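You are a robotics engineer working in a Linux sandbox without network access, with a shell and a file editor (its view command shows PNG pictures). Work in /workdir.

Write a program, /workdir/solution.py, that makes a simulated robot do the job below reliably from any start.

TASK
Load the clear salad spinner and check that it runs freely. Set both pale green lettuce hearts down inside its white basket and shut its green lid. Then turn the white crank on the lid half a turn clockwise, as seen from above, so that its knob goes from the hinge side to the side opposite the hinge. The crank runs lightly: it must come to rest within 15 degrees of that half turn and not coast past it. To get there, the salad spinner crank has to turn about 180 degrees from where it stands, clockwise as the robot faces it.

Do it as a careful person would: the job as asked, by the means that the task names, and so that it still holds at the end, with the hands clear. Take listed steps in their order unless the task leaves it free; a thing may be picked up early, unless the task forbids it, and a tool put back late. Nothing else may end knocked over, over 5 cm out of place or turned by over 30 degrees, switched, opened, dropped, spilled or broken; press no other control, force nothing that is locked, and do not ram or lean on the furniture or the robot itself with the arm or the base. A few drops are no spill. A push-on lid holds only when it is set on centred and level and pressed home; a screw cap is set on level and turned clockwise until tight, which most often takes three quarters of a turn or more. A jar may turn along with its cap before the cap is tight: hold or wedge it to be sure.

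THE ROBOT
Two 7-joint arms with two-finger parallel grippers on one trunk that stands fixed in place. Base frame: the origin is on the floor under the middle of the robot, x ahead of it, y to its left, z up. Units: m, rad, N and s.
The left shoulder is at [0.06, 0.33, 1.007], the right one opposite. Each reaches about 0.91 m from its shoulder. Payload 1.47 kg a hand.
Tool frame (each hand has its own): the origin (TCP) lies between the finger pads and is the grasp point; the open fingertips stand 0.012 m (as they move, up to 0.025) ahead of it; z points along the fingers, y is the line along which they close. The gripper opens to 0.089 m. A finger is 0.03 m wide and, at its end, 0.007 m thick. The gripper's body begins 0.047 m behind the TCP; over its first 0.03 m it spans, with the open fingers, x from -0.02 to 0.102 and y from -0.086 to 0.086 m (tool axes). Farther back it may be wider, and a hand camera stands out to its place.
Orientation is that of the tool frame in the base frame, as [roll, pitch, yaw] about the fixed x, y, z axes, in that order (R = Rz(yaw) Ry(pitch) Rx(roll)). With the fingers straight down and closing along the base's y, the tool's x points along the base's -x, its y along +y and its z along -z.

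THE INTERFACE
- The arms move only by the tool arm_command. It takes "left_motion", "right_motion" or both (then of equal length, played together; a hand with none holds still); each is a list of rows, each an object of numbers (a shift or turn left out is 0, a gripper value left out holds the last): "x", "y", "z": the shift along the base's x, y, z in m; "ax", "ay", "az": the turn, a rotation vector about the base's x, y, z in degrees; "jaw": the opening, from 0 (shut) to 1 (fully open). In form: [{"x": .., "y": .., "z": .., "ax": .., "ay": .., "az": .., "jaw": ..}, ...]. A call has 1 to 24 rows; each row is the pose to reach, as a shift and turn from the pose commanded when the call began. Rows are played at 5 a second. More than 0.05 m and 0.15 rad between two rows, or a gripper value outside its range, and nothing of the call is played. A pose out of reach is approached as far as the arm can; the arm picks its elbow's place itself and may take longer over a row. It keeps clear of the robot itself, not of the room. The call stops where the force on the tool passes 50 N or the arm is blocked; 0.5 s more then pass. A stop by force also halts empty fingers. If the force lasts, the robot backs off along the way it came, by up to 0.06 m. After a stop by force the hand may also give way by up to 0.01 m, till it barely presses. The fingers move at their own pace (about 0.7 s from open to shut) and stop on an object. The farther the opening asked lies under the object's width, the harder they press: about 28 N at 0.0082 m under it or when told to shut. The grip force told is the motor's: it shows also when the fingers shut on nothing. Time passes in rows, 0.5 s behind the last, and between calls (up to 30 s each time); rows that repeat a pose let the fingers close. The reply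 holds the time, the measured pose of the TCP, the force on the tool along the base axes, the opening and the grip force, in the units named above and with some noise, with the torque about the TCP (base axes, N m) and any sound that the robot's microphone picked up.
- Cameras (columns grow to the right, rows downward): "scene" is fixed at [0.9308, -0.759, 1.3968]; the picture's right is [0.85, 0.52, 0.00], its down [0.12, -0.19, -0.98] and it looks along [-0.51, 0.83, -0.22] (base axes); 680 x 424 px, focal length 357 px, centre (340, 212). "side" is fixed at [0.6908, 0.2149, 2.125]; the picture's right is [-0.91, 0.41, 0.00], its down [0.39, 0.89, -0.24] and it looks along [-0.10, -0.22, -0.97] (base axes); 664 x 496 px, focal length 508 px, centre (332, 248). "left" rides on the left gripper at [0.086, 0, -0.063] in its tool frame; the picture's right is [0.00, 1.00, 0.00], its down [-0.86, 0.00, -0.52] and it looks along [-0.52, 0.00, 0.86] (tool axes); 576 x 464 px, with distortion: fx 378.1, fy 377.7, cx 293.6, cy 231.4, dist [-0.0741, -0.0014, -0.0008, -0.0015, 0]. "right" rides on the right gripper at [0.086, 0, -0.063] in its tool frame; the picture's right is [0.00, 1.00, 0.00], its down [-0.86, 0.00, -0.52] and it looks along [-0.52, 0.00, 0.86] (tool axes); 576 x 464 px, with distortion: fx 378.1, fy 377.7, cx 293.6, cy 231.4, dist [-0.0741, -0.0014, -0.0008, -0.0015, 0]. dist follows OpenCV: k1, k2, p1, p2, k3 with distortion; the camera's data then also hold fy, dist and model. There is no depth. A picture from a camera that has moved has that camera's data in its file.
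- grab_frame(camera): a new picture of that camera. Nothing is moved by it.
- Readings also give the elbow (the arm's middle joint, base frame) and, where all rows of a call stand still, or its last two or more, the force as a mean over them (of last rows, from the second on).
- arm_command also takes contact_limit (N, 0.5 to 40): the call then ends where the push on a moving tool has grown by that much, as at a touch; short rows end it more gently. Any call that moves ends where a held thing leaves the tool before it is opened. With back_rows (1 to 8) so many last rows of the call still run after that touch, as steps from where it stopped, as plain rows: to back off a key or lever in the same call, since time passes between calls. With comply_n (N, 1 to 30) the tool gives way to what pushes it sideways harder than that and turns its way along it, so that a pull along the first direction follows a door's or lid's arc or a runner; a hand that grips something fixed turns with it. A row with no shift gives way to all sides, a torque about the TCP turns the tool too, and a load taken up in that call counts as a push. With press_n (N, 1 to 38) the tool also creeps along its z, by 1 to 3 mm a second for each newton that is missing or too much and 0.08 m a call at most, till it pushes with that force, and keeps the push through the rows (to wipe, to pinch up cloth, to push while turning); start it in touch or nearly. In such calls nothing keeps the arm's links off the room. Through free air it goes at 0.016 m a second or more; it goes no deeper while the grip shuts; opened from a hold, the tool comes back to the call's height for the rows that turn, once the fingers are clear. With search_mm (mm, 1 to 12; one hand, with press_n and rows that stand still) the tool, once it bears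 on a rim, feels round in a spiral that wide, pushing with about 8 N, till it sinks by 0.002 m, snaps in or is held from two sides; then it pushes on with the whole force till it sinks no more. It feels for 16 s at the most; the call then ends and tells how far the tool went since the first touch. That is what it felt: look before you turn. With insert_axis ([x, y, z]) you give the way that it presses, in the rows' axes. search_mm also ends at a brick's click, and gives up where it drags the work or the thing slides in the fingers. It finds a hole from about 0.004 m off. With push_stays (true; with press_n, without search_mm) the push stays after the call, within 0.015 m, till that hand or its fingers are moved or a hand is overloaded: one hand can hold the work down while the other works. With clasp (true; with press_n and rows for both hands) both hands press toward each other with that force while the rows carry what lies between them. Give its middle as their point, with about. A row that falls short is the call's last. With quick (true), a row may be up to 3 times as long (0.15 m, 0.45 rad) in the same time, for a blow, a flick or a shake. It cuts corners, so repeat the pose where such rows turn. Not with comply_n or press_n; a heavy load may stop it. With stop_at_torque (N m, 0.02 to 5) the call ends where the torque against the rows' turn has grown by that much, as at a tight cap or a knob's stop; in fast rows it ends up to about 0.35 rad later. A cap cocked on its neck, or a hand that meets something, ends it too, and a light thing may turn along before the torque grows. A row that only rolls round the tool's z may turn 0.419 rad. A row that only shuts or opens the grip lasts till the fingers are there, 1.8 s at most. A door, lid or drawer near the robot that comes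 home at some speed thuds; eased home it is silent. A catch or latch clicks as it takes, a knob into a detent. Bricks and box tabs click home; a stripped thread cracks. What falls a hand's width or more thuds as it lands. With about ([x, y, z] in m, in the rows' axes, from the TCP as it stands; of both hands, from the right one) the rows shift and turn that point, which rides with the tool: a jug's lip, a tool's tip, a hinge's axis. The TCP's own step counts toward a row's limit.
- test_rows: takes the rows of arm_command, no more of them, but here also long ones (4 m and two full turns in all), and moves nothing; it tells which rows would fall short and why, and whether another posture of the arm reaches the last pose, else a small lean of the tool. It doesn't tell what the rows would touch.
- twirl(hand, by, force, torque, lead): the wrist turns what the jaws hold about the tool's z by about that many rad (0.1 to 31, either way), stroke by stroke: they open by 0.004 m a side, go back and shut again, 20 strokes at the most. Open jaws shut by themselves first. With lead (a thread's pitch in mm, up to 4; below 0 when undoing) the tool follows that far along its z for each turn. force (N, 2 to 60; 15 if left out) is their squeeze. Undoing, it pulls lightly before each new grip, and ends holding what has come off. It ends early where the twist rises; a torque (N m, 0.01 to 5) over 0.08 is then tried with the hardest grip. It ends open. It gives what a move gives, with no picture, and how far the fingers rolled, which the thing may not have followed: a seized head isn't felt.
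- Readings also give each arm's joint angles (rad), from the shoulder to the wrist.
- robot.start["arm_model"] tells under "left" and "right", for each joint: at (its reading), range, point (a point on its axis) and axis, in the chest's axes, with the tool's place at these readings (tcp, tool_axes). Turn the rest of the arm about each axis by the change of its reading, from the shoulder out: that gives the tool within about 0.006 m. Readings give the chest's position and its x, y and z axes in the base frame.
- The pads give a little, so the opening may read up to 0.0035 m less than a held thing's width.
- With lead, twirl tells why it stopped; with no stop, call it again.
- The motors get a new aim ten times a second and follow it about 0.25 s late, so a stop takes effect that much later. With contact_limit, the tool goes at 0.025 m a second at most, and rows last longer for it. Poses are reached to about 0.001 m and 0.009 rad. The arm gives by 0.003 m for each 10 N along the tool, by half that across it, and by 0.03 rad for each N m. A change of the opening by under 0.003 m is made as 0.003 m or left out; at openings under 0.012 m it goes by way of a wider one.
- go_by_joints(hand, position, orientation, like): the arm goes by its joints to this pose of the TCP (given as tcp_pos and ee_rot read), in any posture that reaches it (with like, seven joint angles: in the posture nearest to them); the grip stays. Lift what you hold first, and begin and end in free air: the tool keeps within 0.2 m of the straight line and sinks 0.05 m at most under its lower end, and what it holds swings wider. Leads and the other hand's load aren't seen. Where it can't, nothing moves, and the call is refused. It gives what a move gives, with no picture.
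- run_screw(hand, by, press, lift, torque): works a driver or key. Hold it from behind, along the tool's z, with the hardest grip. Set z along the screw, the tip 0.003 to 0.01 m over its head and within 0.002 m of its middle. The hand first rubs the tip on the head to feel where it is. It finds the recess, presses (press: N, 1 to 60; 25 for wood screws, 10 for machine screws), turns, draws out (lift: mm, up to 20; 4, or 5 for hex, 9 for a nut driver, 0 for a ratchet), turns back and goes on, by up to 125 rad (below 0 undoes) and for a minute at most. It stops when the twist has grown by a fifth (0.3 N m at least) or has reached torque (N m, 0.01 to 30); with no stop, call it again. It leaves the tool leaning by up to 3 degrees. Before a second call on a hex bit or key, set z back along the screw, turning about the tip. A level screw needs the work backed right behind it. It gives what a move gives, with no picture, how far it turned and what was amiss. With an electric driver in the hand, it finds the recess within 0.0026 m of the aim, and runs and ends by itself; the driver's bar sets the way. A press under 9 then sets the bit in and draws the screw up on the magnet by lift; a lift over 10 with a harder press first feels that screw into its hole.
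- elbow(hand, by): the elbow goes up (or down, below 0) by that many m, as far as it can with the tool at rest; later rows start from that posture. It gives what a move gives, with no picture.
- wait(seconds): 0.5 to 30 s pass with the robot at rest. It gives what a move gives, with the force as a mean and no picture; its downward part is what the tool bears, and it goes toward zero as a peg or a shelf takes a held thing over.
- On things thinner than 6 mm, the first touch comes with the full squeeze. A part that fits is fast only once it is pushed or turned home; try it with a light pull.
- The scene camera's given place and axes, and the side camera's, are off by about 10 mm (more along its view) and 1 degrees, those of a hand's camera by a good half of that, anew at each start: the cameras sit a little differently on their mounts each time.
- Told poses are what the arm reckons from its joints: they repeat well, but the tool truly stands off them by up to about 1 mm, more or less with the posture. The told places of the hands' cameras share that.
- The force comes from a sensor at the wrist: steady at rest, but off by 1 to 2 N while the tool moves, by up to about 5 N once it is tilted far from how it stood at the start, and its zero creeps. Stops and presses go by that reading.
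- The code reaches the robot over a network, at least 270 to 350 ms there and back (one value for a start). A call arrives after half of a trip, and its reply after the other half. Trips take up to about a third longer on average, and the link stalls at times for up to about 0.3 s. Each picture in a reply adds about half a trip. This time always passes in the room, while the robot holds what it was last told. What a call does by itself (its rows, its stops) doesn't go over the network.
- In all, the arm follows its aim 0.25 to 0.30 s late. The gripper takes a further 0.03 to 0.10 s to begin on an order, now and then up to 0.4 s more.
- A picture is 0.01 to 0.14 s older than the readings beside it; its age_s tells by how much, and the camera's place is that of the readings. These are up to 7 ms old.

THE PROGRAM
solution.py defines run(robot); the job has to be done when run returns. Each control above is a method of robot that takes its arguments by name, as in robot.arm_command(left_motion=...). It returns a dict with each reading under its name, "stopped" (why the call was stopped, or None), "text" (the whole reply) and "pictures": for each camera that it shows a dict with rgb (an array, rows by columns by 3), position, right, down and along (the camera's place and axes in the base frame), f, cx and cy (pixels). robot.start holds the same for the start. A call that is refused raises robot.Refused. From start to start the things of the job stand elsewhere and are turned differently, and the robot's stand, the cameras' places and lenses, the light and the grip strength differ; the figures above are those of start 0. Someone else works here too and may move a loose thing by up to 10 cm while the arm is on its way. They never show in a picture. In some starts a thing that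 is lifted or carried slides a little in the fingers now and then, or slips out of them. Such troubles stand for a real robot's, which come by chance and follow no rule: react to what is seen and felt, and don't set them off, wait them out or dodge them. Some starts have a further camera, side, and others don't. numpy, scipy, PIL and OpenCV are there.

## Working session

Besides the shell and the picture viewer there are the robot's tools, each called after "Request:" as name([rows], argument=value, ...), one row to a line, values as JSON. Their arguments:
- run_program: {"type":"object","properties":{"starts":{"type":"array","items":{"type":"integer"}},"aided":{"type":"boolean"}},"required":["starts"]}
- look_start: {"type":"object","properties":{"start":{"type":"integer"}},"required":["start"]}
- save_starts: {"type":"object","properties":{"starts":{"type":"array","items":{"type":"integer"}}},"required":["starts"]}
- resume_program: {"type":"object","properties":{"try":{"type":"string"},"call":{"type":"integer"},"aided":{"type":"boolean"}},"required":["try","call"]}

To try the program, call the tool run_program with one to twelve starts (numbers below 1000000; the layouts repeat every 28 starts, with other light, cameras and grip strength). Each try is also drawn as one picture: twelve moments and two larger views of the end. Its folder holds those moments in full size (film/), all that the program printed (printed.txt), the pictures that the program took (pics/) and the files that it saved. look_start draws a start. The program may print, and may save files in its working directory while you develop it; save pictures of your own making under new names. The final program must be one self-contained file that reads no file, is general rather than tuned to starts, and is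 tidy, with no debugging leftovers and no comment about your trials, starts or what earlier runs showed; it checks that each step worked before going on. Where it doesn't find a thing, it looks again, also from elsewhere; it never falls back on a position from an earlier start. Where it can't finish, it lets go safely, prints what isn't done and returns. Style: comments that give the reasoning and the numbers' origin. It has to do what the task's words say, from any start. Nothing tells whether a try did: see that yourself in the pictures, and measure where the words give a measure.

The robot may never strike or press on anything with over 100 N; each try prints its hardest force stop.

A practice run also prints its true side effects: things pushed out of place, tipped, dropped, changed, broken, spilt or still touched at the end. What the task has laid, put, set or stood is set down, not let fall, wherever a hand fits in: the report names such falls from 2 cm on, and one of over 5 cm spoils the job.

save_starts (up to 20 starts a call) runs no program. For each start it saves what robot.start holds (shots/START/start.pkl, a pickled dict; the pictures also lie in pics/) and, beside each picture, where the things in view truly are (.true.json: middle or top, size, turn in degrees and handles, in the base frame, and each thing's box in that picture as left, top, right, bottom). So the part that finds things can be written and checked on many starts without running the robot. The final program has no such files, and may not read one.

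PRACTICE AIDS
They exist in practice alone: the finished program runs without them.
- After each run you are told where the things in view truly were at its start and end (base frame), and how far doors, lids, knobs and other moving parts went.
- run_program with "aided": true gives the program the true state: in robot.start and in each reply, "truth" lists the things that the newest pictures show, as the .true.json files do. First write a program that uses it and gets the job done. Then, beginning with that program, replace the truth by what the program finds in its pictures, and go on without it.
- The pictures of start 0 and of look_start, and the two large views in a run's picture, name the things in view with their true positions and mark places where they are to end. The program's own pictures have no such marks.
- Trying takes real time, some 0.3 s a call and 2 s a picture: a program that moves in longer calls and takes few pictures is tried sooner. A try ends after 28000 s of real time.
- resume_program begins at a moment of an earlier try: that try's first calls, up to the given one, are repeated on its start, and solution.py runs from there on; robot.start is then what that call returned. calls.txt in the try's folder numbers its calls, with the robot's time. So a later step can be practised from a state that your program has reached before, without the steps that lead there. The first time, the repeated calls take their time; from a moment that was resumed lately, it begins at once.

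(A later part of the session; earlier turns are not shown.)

View /workdir/runs/042_start3004/film.png

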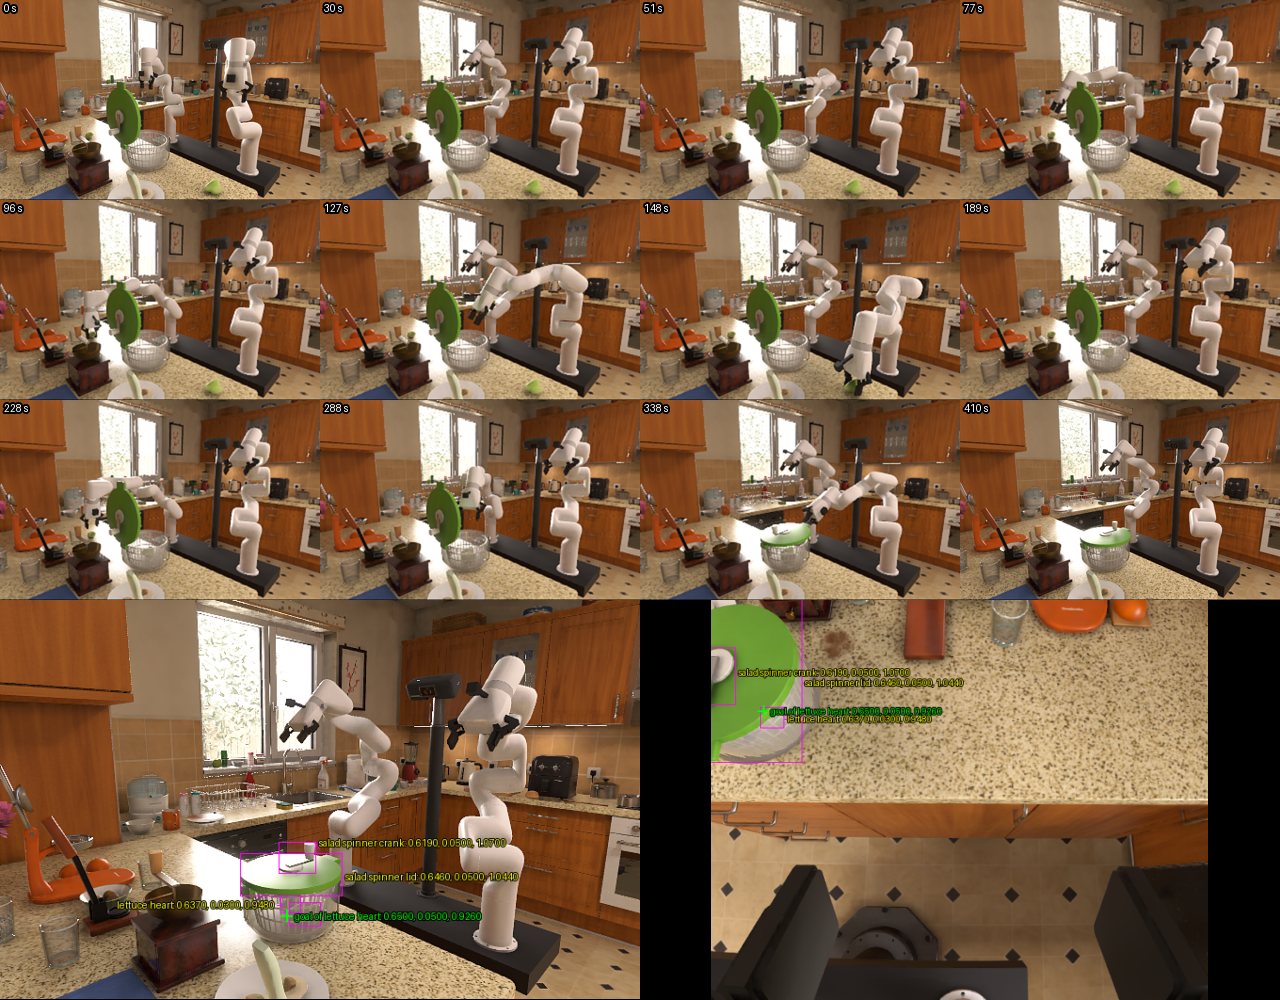

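View /workdir/runs/042_start3005/film.png

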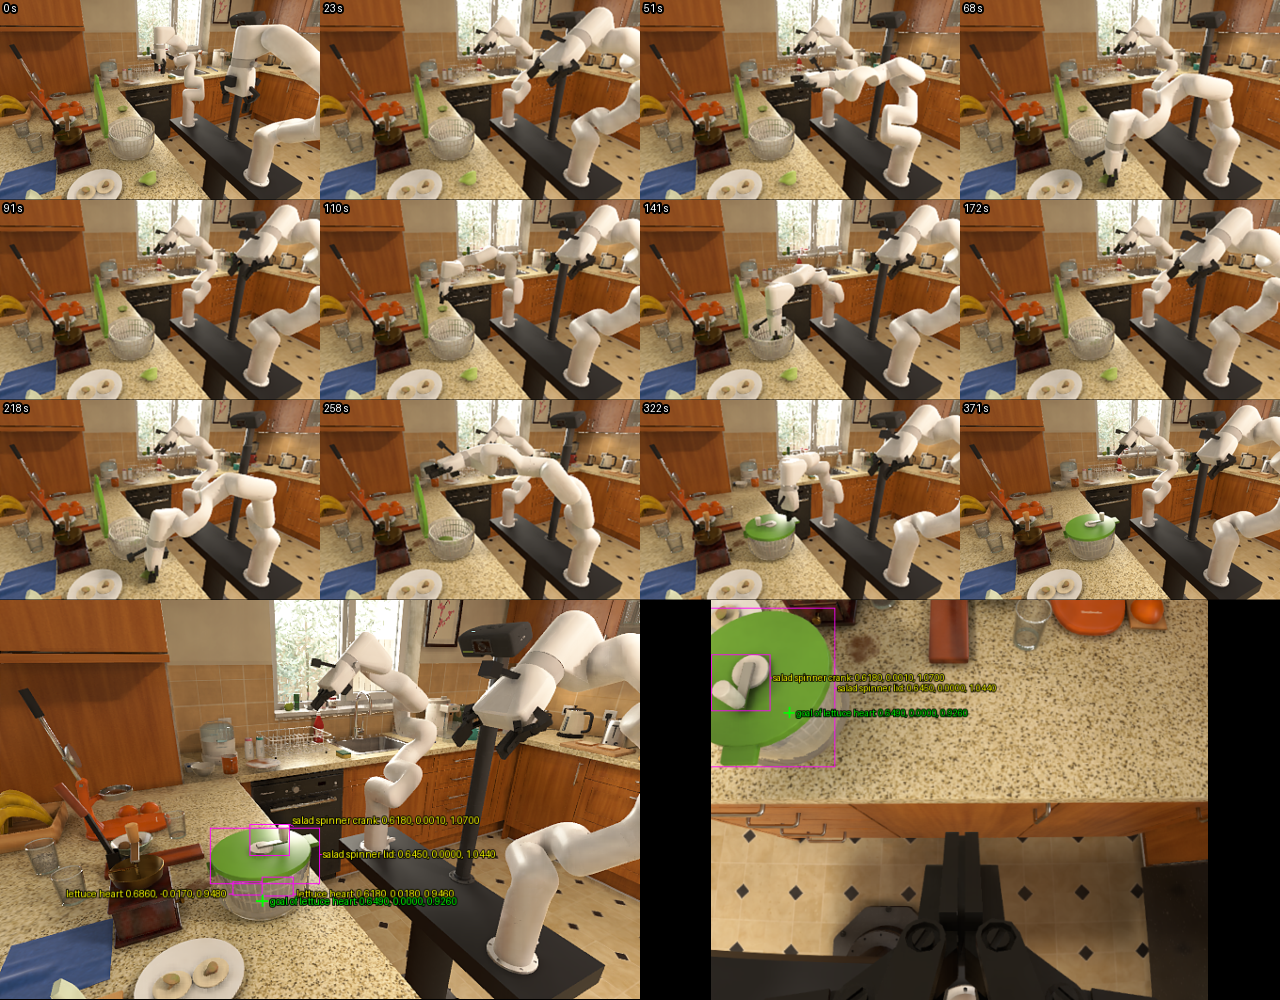

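```bash
cd /workdir; for s in 3004 3005 3006; do echo == $s; ls runs/042_start$s; ls runs/042_start$s/pics | tr '\n' ' '; echo; grep -n -i -E "left the tool|thud|stopp" runs/042_start$s/calls.txt | cut -c1-220 | head; done; head -5 runs/042_start3004/calls.txt | cut -c1-200
```

```text
== 3004
calls.txt
film
film.png
pics
printed.txt
solution.py
000_left.json 000_left.png 000_right.json 000_right.png 000_scene.json 000_scene.png 000_side.json 000_side.png 008_left.json 008_left.png 011_left.json 011_left.png 013_left.json 013_left.png 017_right.json 017_right.png 020_right.json 020_right.png 022_right.json 022_right.png 027_right.json 027_right.png 031_right.json 031_right.png 038_right.json 038_right.png 048_right.json 048_right.png 054_right.json 054_right.png 056_right.json 056_right.png 080_left.json 080_left.png 084_left.json 084_left.png 087_left.json 087_left.png 093_left.json 093_left.png 095_left.json 095_left.png 116_left.json 116_left.png 120_left.json 120_left.png 123_left.json 123_left.png 127_left.json 127_left.png 130_left.json 130_left.png 136_right.json 136_right.png 139_right.json 139_right.png 142_right.json 142_right.png 148_right.json 148_right.png 154_right.json 154_right.png 163_right.json 163_right.png 168_right.json 168_right.png 170_right.json 170_right.png 189_right.json 189_right.png 194_left.json 194_left.png 197_left.json 197_left.png 208_left.json 208_left.png 211_left.json 211_left.png 221_left.json 221_left.png 233_left.json 233_left.png 248_left.json 248_left.png 
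== 3005
calls.txt
film
film.png
pics
printed.txt
solution.py
000_left.json 000_left.png 000_right.json 000_right.png 000_scene.json 000_scene.png 000_side.json 000_side.png 008_left.json 008_left.png 011_left.json 011_left.png 013_left.json 013_left.png 017_right.json 017_right.png 020_right.json 020_right.png 022_right.json 022_right.png 027_left.json 027_left.png 031_left.json 031_left.png 037_left.json 037_left.png 040_left.json 040_left.png 060_right.json 060_right.png 066_left.json 066_left.png 073_right.json 073_right.png 079_right.json 079_right.png 081_right.json 081_right.png 106_right.json 106_right.png 112_left.json 112_left.png 115_left.json 115_left.png 119_left.json 119_left.png 122_left.json 122_left.png 128_right.json 128_right.png 131_right.json 131_right.png 134_right.json 134_right.png 140_left.json 140_left.png 146_left.json 146_left.png 148_left.json 148_left.png 170_left.json 170_left.png 173_left.json 173_left.png 176_left.json 176_left.png 186_left.json 186_left.png 190_left.json 190_left.png 202_right.json 202_right.png 217_left.json 217_left.png 232_left.json 232_left.png 
== 3006
calls.txt
film
film.png
pics
printed.txt
solution.py
000_left.json 000_left.png 000_right.json 000_right.png 000_scene.json 000_scene.png 000_side.json 000_side.png 008_left.json 008_left.png 011_left.json 011_left.png 013_left.json 013_left.png 017_right.json 017_right.png 020_right.json 020_right.png 022_right.json 022_right.png 027_right.json 027_right.png 031_right.json 031_right.png 037_right.json 037_right.png 040_right.json 040_right.png 062_right.json 062_right.png 068_left.json 068_left.png 072_left.json 072_left.png 078_left.json 078_left.png 080_left.json 080_left.png 104_left.json 104_left.png 108_left.json 108_left.png 133_left.json 133_left.png 136_left.json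 136_left.png 139_left.json 139_left.png 150_left.json 150_left.png 153_left.json 153_left.png 164_left.json 164_left.png 176_left.json 176_left.png 191_left.json 191_left.png 
1 3.8 s arm_command
2 7.6 s arm_command
3 12.0 s arm_command
4 15.9 s arm_command
5 18.9 s arm_command
```

Request:
run_program(starts=[3012,3013,3014,3015,3016,3017,3018,3019,3020,3021,3022,3023])

```text
start 3012: the program ran to its end; ended at 303 s after 147 calls; force stops 0; side effects: none; picture: runs/043_start3012/film.png
truly, at the start (base frame, m): lettuce heart middle [0.611, 0.194, 0.932], turned -137.0 degrees; salad spinner basket inside top [0.65, 0.0, 0.926], turned -90.0 degrees; lettuce heart middle [0.61, -0.444, 0.93], turned 52.0 degrees; salad spinner lid middle [0.782, 0.0, 1.172], turned to 90.0 degrees (shut 0.0, open 100.0); salad spinner crank middle [0.808, 0.0, 1.137], turned to -90.0 degrees (shut 0.0, open 360.0)
truly, at the end (base frame, m): lettuce heart middle [0.631, 0.014, 0.948], turned -105.0 degrees; salad spinner basket inside top [0.65, 0.0, 0.926], turned -59.0 degrees; lettuce heart middle [0.675, -0.027, 0.946], turned 125.0 degrees; salad spinner lid middle [0.646, 0.0, 1.044], turned to -0.0 degrees (shut 0.0, open 100.0); salad spinner crank middle [0.618, 0.0, 1.07], turned to 89.8 degrees (shut 0.0, open 360.0)
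truly, parts that move: salad spinner lid turns from 0 (shut) to 100 (open) degrees: 90 at the start, -0 to 90.1 on the way, -0 at the end; salad spinner crank turns from 0 (shut) to 360 (open) degrees: -90 at the start, -90 to 89.8 on the way, 89.8 at the end; salad spinner basket turns from 0 (shut) to 360 (open) degrees: -0 at the start, -0 to 688.1 on the way, 688.1 at the end; peninsula top drawer slides from 0 (shut) to 408 (open) mm: 0 at the start, 0 to 0 on the way, 0 at the end; dumpling press lever turns from 0 (shut) to 105 (open) degrees: 105 at the start, 105 to 105 on the way, 105 at the end; coffee mill drawer slides from 0 (shut) to 75 (open) mm: 0 at the start, 0 to 0 on the way, 0 at the end; peninsula third drawer slides from 0 (shut) to 408 (open) mm: 0 at the start, 0 to 0 on the way, 0 at the end; coffee mill crank turns from 0 (shut) to 360 (open) degrees: 0 at the start, 0 to 0 on the way, 0 at the end
Done: both hearts are in the basket, the lid is shut and the crank has made half a turn.

start 3013: the program ran to its end; ended at 292 s after 141 calls; force stops 0; side effects: none; picture: runs/043_start3013/film.png
truly, at the start (base frame, m): lettuce heart middle [0.643, 0.451, 0.932], turned 155.0 degrees; salad spinner basket inside top [0.65, 0.0, 0.926], turned -90.0 degrees; lettuce heart middle [0.543, -0.344, 0.93], turned 55.0 degrees; salad spinner lid middle [0.782, 0.0, 1.172], turned to 90.0 degrees (shut 0.0, open 100.0); salad spinner crank middle [0.808, 0.0, 1.137], turned to -90.0 degrees (shut 0.0, open 360.0)
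truly, at the end (base frame, m): lettuce heart middle [0.685, -0.006, 0.948], turned 154.0 degrees; salad spinner basket inside top [0.649, 0.0, 0.926], turned -51.0 degrees; lettuce heart middle [0.625, -0.015, 0.946], turned 85.0 degrees; salad spinner lid middle [0.645, 0.0, 1.044], turned to -0.0 degrees (shut 0.0, open 100.0); salad spinner crank middle [0.617, 0.0, 1.07], turned to 88.8 degrees (shut 0.0, open 360.0)
truly, parts that move: salad spinner lid turns from 0 (shut) to 100 (open) degrees: 90 at the start, -0 to 90 on the way, -0 at the end; salad spinner crank turns from 0 (shut) to 360 (open) degrees: -90 at the start, -90 to 88.8 on the way, 88.8 at the end; salad spinner basket turns from 0 (shut) to 360 (open) degrees: -0 at the start, -0.6 to 680.1 on the way, 680.1 at the end; coffee mill crank turns from 0 (shut) to 360 (open) degrees: 0 at the start, 0 to 0 on the way, 0 at the end; coffee mill drawer slides from 0 (shut) to 75 (open) mm: 0 at the start, 0 to 0 on the way, 0 at the end; peninsula top drawer slides from 0 (shut) to 408 (open) mm: 0 at the start, 0 to 0 on the way, 0 at the end; peninsula third drawer slides from 0 (shut) to 408 (open) mm: 0 at the start, 0 to 0 on the way, 0 at the end; dumpling press lever turns from 0 (shut) to 105 (open) degrees: 105 at the start, 105 to 105 on the way, 105 at the end
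Done: both hearts are in the basket, the lid is shut and the crank has made half a turn.

start 3014: the program ran to its end; ended at 282 s after 137 calls; force stops 0; side effects: none; picture: runs/043_start3014/film.png
truly, at the start (base frame, m): lettuce heart middle [0.703, 0.396, 0.932], turned -88.0 degrees; salad spinner basket inside top [0.65, 0.0, 0.926], turned -90.0 degrees; lettuce heart middle [0.589, -0.476, 0.93], turned -116.0 degrees; salad spinner lid middle [0.782, 0.0, 1.172], turned to 90.0 degrees (shut 0.0, open 100.0); salad spinner crank middle [0.808, 0.0, 1.137], turned to -90.0 degrees (shut 0.0, open 360.0)
truly, at the end (base frame, m): lettuce heart middle [0.618, 0.032, 0.948], turned -55.0 degrees; salad spinner basket inside top [0.649, 0.0, 0.926], turned -51.0 degrees; lettuce heart middle [0.666, -0.02, 0.946], turned -96.0 degrees; salad spinner lid middle [0.645, 0.0, 1.044], turned to -0.0 degrees (shut 0.0, open 100.0); salad spinner crank middle [0.618, 0.0, 1.07], turned to 89.1 degrees (shut 0.0, open 360.0)
truly, parts that move: salad spinner lid turns from 0 (shut) to 100 (open) degrees: 90 at the start, -0 to 90 on the way, -0 at the end; salad spinner crank turns from 0 (shut) to 360 (open) degrees: -90 at the start, -90 to 89.1 on the way, 89.1 at the end; salad spinner basket turns from 0 (shut) to 360 (open) degrees: -0 at the start, -0.7 to 680.8 on the way, 680.8 at the end; coffee mill crank turns from 0 (shut) to 360 (open) degrees: 0 at the start, 0 to 0 on the way, 0 at the end; coffee mill drawer slides from 0 (shut) to 75 (open) mm: 0 at the start, 0 to 0 on the way, 0 at the end; peninsula top drawer slides from 0 (shut) to 408 (open) mm: 0 at the start, 0 to 0 on the way, 0 at the end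; dumpling press lever turns from 0 (shut) to 105 (open) degrees: 105 at the start, 105 to 105 on the way, 105 at the end
Done: both hearts are in the basket, the lid is shut and the crank has made half a turn.

start 3015: the program ran to its end; ended at 278 s after 141 calls; force stops 0; side effects: none; picture: runs/043_start3015/film.png
truly, at the start (base frame, m): lettuce heart middle [0.614, 0.384, 0.932], turned 61.0 degrees; salad spinner basket inside top [0.65, 0.05, 0.926], turned -90.0 degrees; lettuce heart middle [0.628, -0.389, 0.93], turned 162.0 degrees; salad spinner lid middle [0.782, 0.05, 1.172], turned to 90.0 degrees (shut 0.0, open 100.0); salad spinner crank middle [0.808, 0.05, 1.137], turned to -90.0 degrees (shut 0.0, open 360.0)
truly, at the end (base frame, m): lettuce heart middle [0.673, 0.039, 0.948], turned 120.0 degrees; salad spinner basket inside top [0.65, 0.05, 0.926], turned -62.0 degrees; lettuce heart middle [0.613, 0.042, 0.946], turned -145.0 degrees; salad spinner lid middle [0.646, 0.05, 1.044], turned to -0.0 degrees (shut 0.0, open 100.0); salad spinner crank middle [0.618, 0.051, 1.07], turned to 90.7 degrees (shut 0.0, open 360.0)
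truly, parts that move: salad spinner lid turns from 0 (shut) to 100 (open) degrees: 90 at the start, -0 to 90 on the way, -0 at the end; salad spinner crank turns from 0 (shut) to 360 (open) degrees: -90 at the start, -90 to 90.7 on the way, 90.7 at the end; salad spinner basket turns from 0 (shut) to 360 (open) degrees: -0 at the start, -0 to 691.5 on the way, 691.5 at the end; peninsula top drawer slides from 0 (shut) to 408 (open) mm: 0 at the start, 0 to 0 on the way, 0 at the end; dumpling press lever turns from 0 (shut) to 105 (open) degrees: 105 at the start, 105 to 105 on the way, 105 at the end; peninsula third drawer slides from 0 (shut) to 408 (open) mm: 0 at the start, 0 to 0 on the way, 0 at the end; coffee mill crank turns from 0 (shut) to 360 (open) degrees: 0 at the start, 0 to 0 on the way, 0 at the end; coffee mill drawer slides from 0 (shut) to 75 (open) mm: 0 at the start, 0 to 0 on the way, 0 at the end
Done: both hearts are in the basket, the lid is shut and the crank has made half a turn.

start 3016: the program ran to its end; ended at 333 s after 169 calls; force stops 0; side effects: none; picture: runs/043_start3016/film.png
truly, at the start (base frame, m): lettuce heart middle [0.701, -0.172, 0.932], turned 154.0 degrees; salad spinner basket inside top [0.46, -0.46, 0.926], turned -135.0 degrees; lettuce heart middle [0.178, -0.6, 0.93], turned -100.0 degrees; salad spinner lid middle [0.553, -0.553, 1.172], turned to 90.0 degrees (shut 0.0, open 100.0); salad spinner crank middle [0.572, -0.572, 1.137], turned to -90.0 degrees (shut 0.0, open 360.0); salad spinner basket middle [0.46, -0.46, 0.958], turned to -0.0 degrees (shut 0.0, open 360.0); salad spinner middle [0.464, -0.464, 0.975], turned -135.0 degrees
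truly, at the end (base frame, m): lettuce heart middle [0.443, -0.427, 0.948], turned 166.0 degrees; salad spinner basket inside top [0.46, -0.46, 0.926], turned -108.0 degrees; lettuce heart middle [0.472, -0.496, 0.946], turned -94.0 degrees; salad spinner lid middle [0.457, -0.457, 1.044], turned to -0.0 degrees (shut 0.0, open 100.0); salad spinner crank middle [0.438, -0.437, 1.07], turned to 91.7 degrees (shut 0.0, open 360.0); salad spinner basket middle [0.46, -0.46, 0.958], turned to 692.7 degrees (shut 0.0, open 360.0); salad spinner middle [0.464, -0.464, 0.975], turned -135.0 degrees
truly, parts that move: salad spinner lid turns from 0 (shut) to 100 (open) degrees: 90 at the start, -0 to 90 on the way, -0 at the end; salad spinner crank turns from 0 (shut) to 360 (open) degrees: -90 at the start, -90 to 91.7 on the way, 91.7 at the end; salad spinner basket turns from 0 (shut) to 360 (open) degrees: -0 at the start, -0 to 692.7 on the way, 692.7 at the end; coffee mill crank turns from 0 (shut) to 360 (open) degrees: 0 at the start, 0 to 0 on the way, 0 at the end; dumpling press lever turns from 0 (shut) to 105 (open) degrees: 105 at the start, 105 to 105 on the way, 105 at the end; peninsula top drawer slides from 0 (shut) to 408 (open) mm: 0 at the start, 0 to 0 on the way, 0 at the end; peninsula third drawer slides from 0 (shut) to 408 (open) mm: 0 at the start, 0 to 0 on the way, 0 at the end; coffee mill drawer slides from 0 (shut) to 75 (open) mm: 0 at the start, 0 to 0 on the way, 0 at the end
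Done: both hearts are in the basket, the lid is shut and the crank has made half a turn.

start 3017: the program ran to its end; ended at 275 s after 136 calls; force stops 0; side effects: none; picture: runs/043_start3017/film.png
truly, at the start (base frame, m): lettuce heart middle [0.685, 0.299, 0.932], turned 157.0 degrees; salad spinner basket inside top [0.65, 0.0, 0.926], turned -90.0 degrees; lettuce heart middle [0.61, -0.478, 0.93], turned -25.0 degrees; salad spinner lid middle [0.782, 0.0, 1.172], turned to 90.0 degrees (shut 0.0, open 100.0); salad spinner crank middle [0.808, 0.0, 1.137], turned to -90.0 degrees (shut 0.0, open 360.0)
truly, at the end (base frame, m): lettuce heart middle [0.623, 0.018, 0.948], turned -132.0 degrees; salad spinner basket inside top [0.649, 0.001, 0.926], turned -58.0 degrees; lettuce heart middle [0.677, -0.026, 0.946], turned -25.0 degrees; salad spinner lid middle [0.645, 0.001, 1.044], turned to -0.0 degrees (shut 0.0, open 100.0); salad spinner crank middle [0.618, 0.001, 1.07], turned to 90.4 degrees (shut 0.0, open 360.0)
truly, parts that move: salad spinner lid turns from 0 (shut) to 100 (open) degrees: 90 at the start, -0 to 90 on the way, -0 at the end; salad spinner crank turns from 0 (shut) to 360 (open) degrees: -90 at the start, -90 to 90.4 on the way, 90.4 at the end; salad spinner basket turns from 0 (shut) to 360 (open) degrees: -0 at the start, -0.2 to 687.3 on the way, 687.3 at the end; dumpling press lever turns from 0 (shut) to 105 (open) degrees: 105 at the start, 105 to 105 on the way, 105 at the end; peninsula top drawer slides from 0 (shut) to 408 (open) mm: 0 at the start, 0 to 0 on the way, 0 at the end; coffee mill drawer slides from 0 (shut) to 75 (open) mm: 0 at the start, 0 to 0 on the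 way, 0 at the end; peninsula third drawer slides from 0 (shut) to 408 (open) mm: 0 at the start, 0 to 0 on the way, 0 at the end; coffee mill crank turns from 0 (shut) to 360 (open) degrees: 0 at the start, 0 to 0 on the way, 0 at the end
Done: both hearts are in the basket, the lid is shut and the crank has made half a turn.

start 3018: the program ran to its end; ended at 284 s after 141 calls; force stops 0; side effects: none; picture: runs/043_start3018/film.png
truly, at the start (base frame, m): lettuce heart middle [0.674, 0.338, 0.932], turned -13.0 degrees; salad spinner basket inside top [0.65, 0.0, 0.926], turned -90.0 degrees; lettuce heart middle [0.552, -0.484, 0.93], turned -88.0 degrees; salad spinner lid middle [0.782, 0.0, 1.172], turned to 90.0 degrees (shut 0.0, open 100.0); salad spinner crank middle [0.808, 0.0, 1.137], turned to -90.0 degrees (shut 0.0, open 360.0)
truly, at the end (base frame, m): lettuce heart middle [0.626, -0.032, 0.948], turned 51.0 degrees; salad spinner basket inside top [0.65, 0.0, 0.926], turned -52.0 degrees; lettuce heart middle [0.633, 0.028, 0.946], turned -10.0 degrees; salad spinner lid middle [0.646, 0.0, 1.044], turned to -0.0 degrees (shut 0.0, open 100.0); salad spinner crank middle [0.618, 0.0, 1.07], turned to 88.9 degrees (shut 0.0, open 360.0)
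truly, parts that move: salad spinner lid turns from 0 (shut) to 100 (open) degrees: 90 at the start, -0 to 90 on the way, -0 at the end; salad spinner crank turns from 0 (shut) to 360 (open) degrees: -90 at the start, -90 to 88.9 on the way, 88.9 at the end; salad spinner basket turns from 0 (shut) to 360 (open) degrees: -0 at the start, -0.6 to 682.1 on the way, 682.1 at the end; coffee mill crank turns from 0 (shut) to 360 (open) degrees: 0 at the start, 0 to 0 on the way, 0 at the end; coffee mill drawer slides from 0 (shut) to 75 (open) mm: 0 at the start, 0 to 0 on the way, 0 at the end; peninsula top drawer slides from 0 (shut) to 408 (open) mm: 0 at the start, 0 to 0 on the way, 0 at the end; peninsula third drawer slides from 0 (shut) to 408 (open) mm: 0 at the start, 0 to 0 on the way, 0 at the end; dumpling press lever turns from 0 (shut) to 105 (open) degrees: 105 at the start, 105 to 105 on the way, 105 at the end
Done: both hearts are in the basket, the lid is shut and the crank has made half a turn.

start 3019: the program ran to its end; ended at 273 s after 138 calls; force stops 0; side effects: none; picture: runs/043_start3019/film.png
truly, at the start (base frame, m): lettuce heart middle [0.626, 0.318, 0.932], turned 123.0 degrees; salad spinner basket inside top [0.65, -0.05, 0.926], turned -90.0 degrees; lettuce heart middle [0.698, -0.397, 0.93], turned 66.0 degrees; salad spinner lid middle [0.782, -0.05, 1.172], turned to 90.0 degrees (shut 0.0, open 100.0); salad spinner crank middle [0.808, -0.05, 1.137], turned to -90.0 degrees (shut 0.0, open 360.0)
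truly, at the end (base frame, m): lettuce heart middle [0.643, -0.016, 0.948], turned 153.0 degrees; salad spinner basket inside top [0.651, -0.051, 0.926], turned -50.0 degrees; lettuce heart middle [0.64, -0.083, 0.946], turned 103.0 degrees; salad spinner lid middle [0.647, -0.051, 1.044], turned to -0.0 degrees (shut 0.0, open 100.0); salad spinner crank middle [0.619, -0.051, 1.07], turned to 89.3 degrees (shut 0.0, open 360.0)
truly, parts that move: salad spinner lid turns from 0 (shut) to 100 (open) degrees: 90 at the start, -0 to 90 on the way, -0 at the end; salad spinner crank turns from 0 (shut) to 360 (open) degrees: -90 at the start, -90 to 89.3 on the way, 89.3 at the end; salad spinner basket turns from 0 (shut) to 360 (open) degrees: -0 at the start, -0 to 679.6 on the way, 679.6 at the end; dumpling press lever turns from 0 (shut) to 105 (open) degrees: 105 at the start, 105 to 105 on the way, 105 at the end; peninsula top drawer slides from 0 (shut) to 408 (open) mm: 0 at the start, 0 to 0 on the way, 0 at the end; peninsula third drawer slides from 0 (shut) to 408 (open) mm: 0 at the start, 0 to 0 on the way, 0 at the end; coffee mill crank turns from 0 (shut) to 360 (open) degrees: 0 at the start, 0 to 0 on the way, 0 at the end; coffee mill drawer slides from 0 (shut) to 75 (open) mm: 0 at the start, 0 to 0 on the way, 0 at the end
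Done: both hearts are in the basket, the lid is shut and the crank has made half a turn.

start 3020: the program ran to its end; ended at 291 s after 143 calls; force stops 0; side effects: none; picture: runs/043_start3020/film.png
truly, at the start (base frame, m): lettuce heart middle [0.656, 0.285, 0.932], turned -24.0 degrees; salad spinner basket inside top [0.65, 0.0, 0.926], turned -90.0 degrees; lettuce heart middle [0.678, -0.397, 0.93], turned 142.0 degrees; salad spinner lid middle [0.782, 0.0, 1.172], turned to 90.0 degrees (shut 0.0, open 100.0); salad spinner crank middle [0.808, 0.0, 1.137], turned to -90.0 degrees (shut 0.0, open 360.0)
truly, at the end (base frame, m): lettuce heart middle [0.626, -0.016, 0.948], turned 6.0 degrees; salad spinner basket inside top [0.649, 0.0, 0.926], turned -50.0 degrees; lettuce heart middle [0.668, 0.035, 0.946], turned -138.0 degrees; salad spinner lid middle [0.645, 0.0, 1.044], turned to -0.0 degrees (shut 0.0, open 100.0); salad spinner crank middle [0.617, -0.001, 1.07], turned to 87.7 degrees (shut 0.0, open 360.0)
truly, parts that move: salad spinner lid turns from 0 (shut) to 100 (open) degrees: 90 at the start, -0 to 90 on the way, -0 at the end; salad spinner crank turns from 0 (shut) to 360 (open) degrees: -90 at the start, -90 to 87.7 on the way, 87.7 at the end; salad spinner basket turns from 0 (shut) to 360 (open) degrees: -0 at the start, -0 to 679.4 on the way, 679.4 at the end; peninsula top drawer slides from 0 (shut) to 408 (open) mm: 0 at the start, 0 to 0 on the way, 0 at the end; dumpling press lever turns from 0 (shut) to 105 (open) degrees: 105 at the start, 105 to 105 on the way, 105 at the end; peninsula third drawer slides from 0 (shut) to 408 (open) mm: 0 at the start, 0 to 0 on the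 way, 0 at the end; coffee mill drawer slides from 0 (shut) to 75 (open) mm: 0 at the start, 0 to 0 on the way, 0 at the end; coffee mill crank turns from 0 (shut) to 360 (open) degrees: 0 at the start, 0 to 0 on the way, 0 at the end
Done: both hearts are in the basket, the lid is shut and the crank has made half a turn.

start 3021: the program ran to its end; ended at 296 s after 150 calls; force stops 0; side effects: none; picture: runs/043_start3021/film.png
truly, at the start (base frame, m): lettuce heart middle [0.675, 0.39, 0.932], turned 64.0 degrees; salad spinner basket inside top [0.65, -0.05, 0.926], turned -90.0 degrees; lettuce heart middle [0.824, -0.272, 0.93], turned 9.0 degrees; salad spinner lid middle [0.782, -0.05, 1.172], turned to 90.0 degrees (shut 0.0, open 100.0); salad spinner crank middle [0.808, -0.05, 1.137], turned to -90.0 degrees (shut 0.0, open 360.0)
truly, at the end (base frame, m): lettuce heart middle [0.652, -0.072, 0.948], turned 66.0 degrees; salad spinner basket inside top [0.649, -0.05, 0.926], turned -48.0 degrees; lettuce heart middle [0.629, -0.013, 0.946], turned 96.0 degrees; salad spinner lid middle [0.645, -0.05, 1.044], turned to -0.0 degrees (shut 0.0, open 100.0); salad spinner crank middle [0.618, -0.05, 1.07], turned to 89.0 degrees (shut 0.0, open 360.0)
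truly, parts that move: salad spinner lid turns from 0 (shut) to 100 (open) degrees: 90 at the start, -0 to 90 on the way, -0 at the end; salad spinner crank turns from 0 (shut) to 360 (open) degrees: -90 at the start, -90 to 89 on the way, 89 at the end; salad spinner basket turns from 0 (shut) to 360 (open) degrees: -0 at the start, -3.4 to 677.9 on the way, 677.9 at the end; dumpling press lever turns from 0 (shut) to 105 (open) degrees: 105 at the start, 105 to 105 on the way, 105 at the end; peninsula top drawer slides from 0 (shut) to 408 (open) mm: 0 at the start, 0 to 0 on the way, 0 at the end; peninsula third drawer slides from 0 (shut) to 408 (open) mm: 0 at the start, 0 to 0 on the way, 0 at the end; coffee mill crank turns from 0 (shut) to 360 (open) degrees: 0 at the start, 0 to 0 on the way, 0 at the end; coffee mill drawer slides from 0 (shut) to 75 (open) mm: 0 at the start, 0 to 0 on the way, 0 at the end
Done: both hearts are in the basket, the lid is shut and the crank has made half a turn.

start 3022: the program ran to its end; ended at 381 s after 204 calls; force stops 0; side effects: none; picture: runs/043_start3022/film.png
truly, at the start (base frame, m): lettuce heart middle [0.57, 0.356, 0.932], turned 102.0 degrees; salad spinner basket inside top [0.65, 0.0, 0.926], turned -90.0 degrees; lettuce heart middle [0.54, -0.332, 0.93], turned -147.0 degrees; salad spinner lid middle [0.782, 0.0, 1.172], turned to 90.0 degrees (shut 0.0, open 100.0); salad spinner crank middle [0.808, 0.0, 1.137], turned to -90.0 degrees (shut 0.0, open 360.0)
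truly, at the end (base frame, m): lettuce heart middle [0.639, 0.042, 0.95], turned 99.0 degrees; salad spinner basket inside top [0.651, 0.001, 0.926], turned -63.0 degrees; lettuce heart middle [0.666, -0.024, 0.946], turned -109.0 degrees; salad spinner lid middle [0.647, 0.001, 1.044], turned to -0.0 degrees (shut 0.0, open 100.0); salad spinner crank middle [0.619, 0.001, 1.07], turned to 91.0 degrees (shut 0.0, open 360.0)
truly, parts that move: salad spinner lid turns from 0 (shut) to 100 (open) degrees: 90 at the start, -0 to 90 on the way, -0 at the end; salad spinner crank turns from 0 (shut) to 360 (open) degrees: -90 at the start, -90 to 91 on the way, 91 at the end; salad spinner basket turns from 0 (shut) to 360 (open) degrees: -0 at the start, -0.4 to 692.9 on the way, 692.9 at the end; coffee mill crank turns from 0 (shut) to 360 (open) degrees: 0 at the start, 0 to 0 on the way, 0 at the end; coffee mill drawer slides from 0 (shut) to 75 (open) mm: 0 at the start, 0 to 0 on the way, 0 at the end; peninsula top drawer slides from 0 (shut) to 408 (open) mm: 0 at the start, 0 to 0 on the way, 0 at the end; peninsula third drawer slides from 0 (shut) to 408 (open) mm: 0 at the start, 0 to 0 on the way, 0 at the end; dumpling press lever turns from 0 (shut) to 105 (open) degrees: 105 at the start, 105 to 105 on the way, 105 at the end
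Trying again: no grasp reaches the heart
Done: both hearts are in the basket, the lid is shut and the crank has made half a turn.

start 3023: the program ran to its end; ended at 278 s after 137 calls; force stops 0; side effects: none; picture: runs/043_start3023/film.png
truly, at the start (base frame, m): lettuce heart middle [0.666, 0.419, 0.932], turned 61.0 degrees; salad spinner basket inside top [0.7, 0.0, 0.926], turned -90.0 degrees; lettuce heart middle [0.596, -0.466, 0.93], turned 153.0 degrees; salad spinner lid middle [0.832, 0.0, 1.172], turned to 90.0 degrees (shut 0.0, open 100.0); salad spinner crank middle [0.858, 0.0, 1.137], turned to -90.0 degrees (shut 0.0, open 360.0)
truly, at the end (base frame, m): lettuce heart middle [0.701, 0.047, 0.95], turned 73.0 degrees; salad spinner basket inside top [0.696, 0.003, 0.926], turned -54.0 degrees; lettuce heart middle [0.725, -0.013, 0.946], turned -163.0 degrees; salad spinner lid middle [0.692, 0.003, 1.044], turned to -0.0 degrees (shut 0.0, open 100.0); salad spinner crank middle [0.665, 0.004, 1.07], turned to 89.6 degrees (shut 0.0, open 360.0)
truly, parts that move: salad spinner lid turns from 0 (shut) to 100 (open) degrees: 90 at the start, -0 to 90 on the way, -0 at the end; salad spinner crank turns from 0 (shut) to 360 (open) degrees: -90 at the start, -90 to 89.6 on the way, 89.6 at the end; salad spinner basket turns from 0 (shut) to 360 (open) degrees: -0 at the start, -4.5 to 681.9 on the way, 681.9 at the end; coffee mill crank turns from 0 (shut) to 360 (open) degrees: 0 at the start, 0 to 0 on the way, 0 at the end; coffee mill drawer slides from 0 (shut) to 75 (open) mm: 0 at the start, 0 to 0 on the way, 0 at the end; peninsula top drawer slides from 0 (shut) to 408 (open) mm: 0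 at the start, 0 to 0 on the way, 0 at the end; dumpling press lever turns from 0 (shut) to 105 (open) degrees: 105 at the start, 105 to 105 on the way, 105 at the end
Done: both hearts are in the basket, the lid is shut and the crank has made half a turn.
```

View /workdir/runs/043_start3022/film.png

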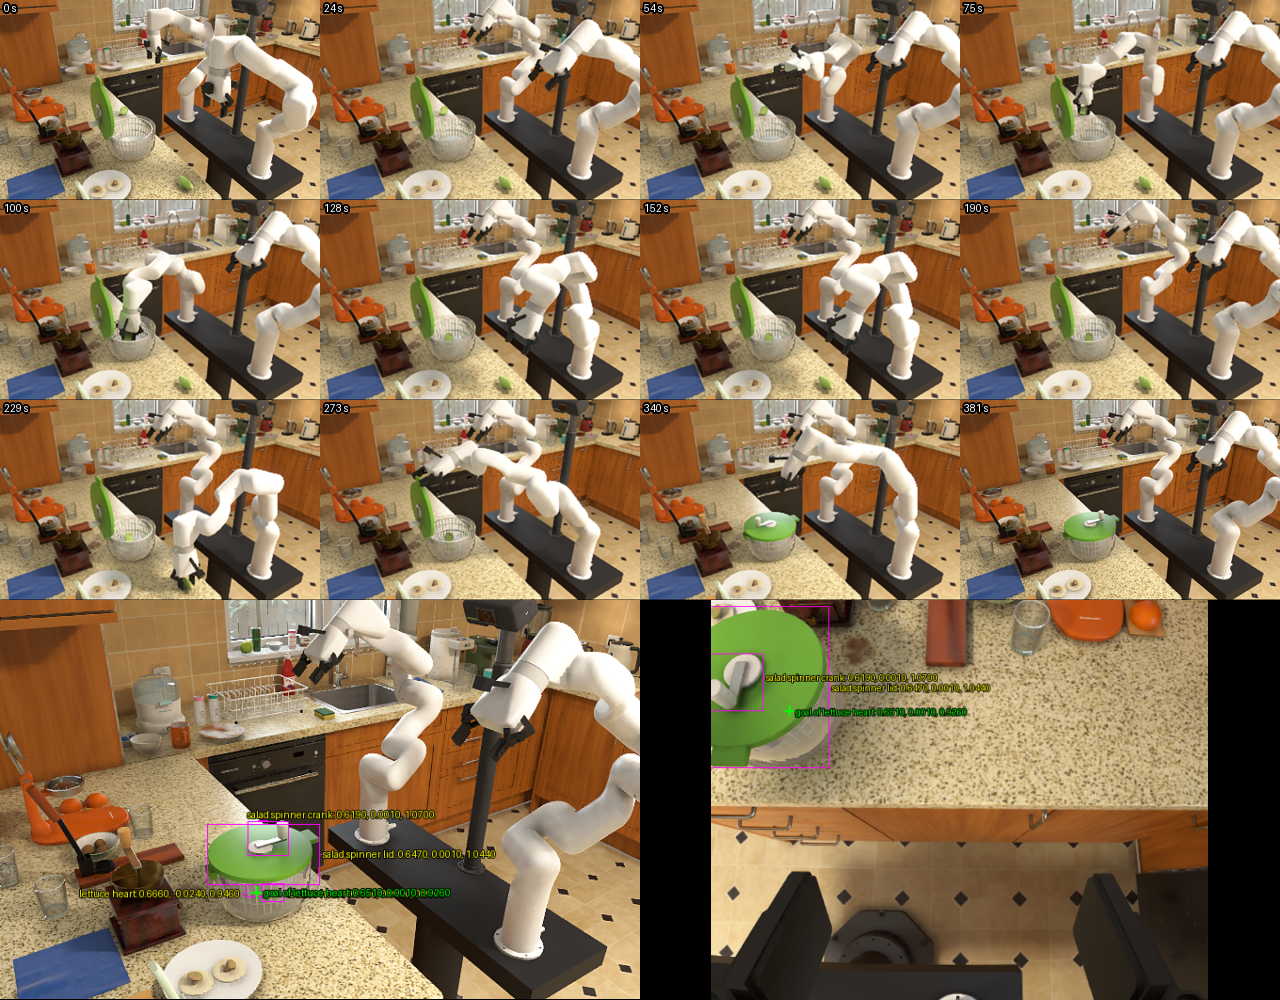

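```bash
cd /workdir; ls runs/043_start3022/pics/*.png | xargs -n1 basename | tr '\n' ' '; echo; sed -n 20,150p runs/043_start3022/calls.txt | awk '{printf "%s:%s:%s ", $1,$2,substr($4,1,5)}'; python - <<'E'
import glob,cv2,numpy as np
fs=sorted(glob.glob('runs/043_start3022/pics/*.png'))
fs=[f for f in fs if not f.split('/')[-1].startswith('000')][:30]
ims=[]
for f in fs:
    im=cv2.resize(cv2.imread(f),(288,232))
    cv2.putText(im,f.split('/')[-1][:-4],(4,18),0,0.6,(0,0,255),2)
    ims.append(im)
while len(ims)%6: ims.append(np.zeros_like(ims[0]))
cv2.imwrite('/tmp/m3022.png',np.vstack([np.hstack(ims[i:i+6]) for i in range(0,len(ims),6)]))
E
```

```text
000_left.png 000_right.png 000_scene.png 000_side.png 008_left.png 011_left.png 013_left.png 017_right.png 020_right.png 022_right.png 027_right.png 031_right.png 037_right.png 040_right.png 065_right.png 071_left.png 075_left.png 120_left.png 124_left.png 128_left.png 131_left.png 135_left.png 140_right.png 144_right.png 147_right.png 153_left.png 159_left.png 161_left.png 179_left.png 183_left.png 186_left.png 196_left.png 200_left.png 210_left.png 223_left.png 237_left.png 
20:52.3:arm_c 21:52.7:grab_ 22:53.9:test_ 23:57.1:arm_c 24:57.6:grab_ 25:60.3:test_ 26:61.7:test_ 27:62.2:test_ 28:64.8:arm_c 29:65.2:grab_ 30:69.4:arm_c 31:69.8:grab_ 32:71.7:arm_c 33:73.6:arm_c 34:75.3:arm_c 35:77.0:arm_c 36:78.8:arm_c 37:80.2:wait 38:81.7:wait 39:83.4:arm_c 40:85.1:arm_c 41:86.5:wait 42:88.3:arm_c 43:88.8:test_ 44:93.3:arm_c 45:100.3:arm_c 46:102.8:arm_c 47:104.1:arm_c 48:107.2:arm_c 49:107.7:test_ 50:110.0:arm_c 51:110.5:grab_ 52:111.6:test_ 53:115.1:arm_c 54:115.6:test_ 55:119.7:arm_c 56:120.1:grab_ 57:121.3:test_ 58:125.4:arm_c 59:125.9:grab_ 60:128.4:test_ 61:128.8:test_ 62:129.3:test_ 63:129.6:test_ 64:130.0:test_ 65:131.2:test_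 66:131.6:test_ 67:132.1:test_ 68:132.5:test_ 69:134.0:test_ 70:134.5:test_ 71:134.9:test_ 72:135.3:test_ 73:135.7:test_ 74:137.1:test_ 75:137.6:test_ 76:138.1:test_ 77:138.6:test_ 78:139.2:test_ 79:139.6:test_ 80:141.1:test_ 81:141.5:test_ 82:141.9:test_ 83:142.3:test_ 84:143.7:test_ 85:144.2:test_ 86:144.7:test_ 87:148.1:test_ 88:148.5:test_ 89:148.9:test_ 90:149.3:test_ 91:149.7:test_ 92:150.2:test_ 93:150.6:test_ 94:151.1:test_ 95:151.6:test_ 96:154.4:arm_c 97:155.7:go_by 98:156.2:test_ 99:159.0:arm_c 100:159.4:grab_ 101:160.7:test_ 102:163.9:arm_c 103:164.3:grab_ 104:165.5:test_ 105:169.8:arm_c 106:170.3:grab_ 107:171.5:test_ 108:175.1:arm_c 109:175.4:grab_ 110:176.6:test_ 111:179.5:arm_c 112:179.9:grab_ 113:181.0:test_ 114:184.3:arm_c 115:184.8:test_ 116:188.0:arm_c 117:188.4:grab_ 118:189.5:test_ 119:193.1:arm_c 120:193.5:grab_ 121:194.6:test_ 122:197.6:arm_c 123:198.1:grab_ 124:199.2:test_ 125:202.3:arm_c 126:204.5:test_ 127:207.3:arm_c 128:207.8:grab_ 129:210.4:test_ 130:211.8:test_ 131:212.4:test_ 132:216.8:arm_c 133:217.3:grab_ 134:221.5:arm_c 135:221.9:grab_ 136:223.9:arm_c 137:225.6:arm_c 138:227.3:arm_c 139:229.1:arm_c 140:230.8:arm_c 141:232.2:wait 142:234.2:arm_c 143:234.8:test_ 144:238.9:arm_c 145:245.9:arm_c 146:248.9:arm_c 147:250.2:arm_c 148:253.6:arm_c 149:254.2:test_ 150:258.6:arm_c 
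```

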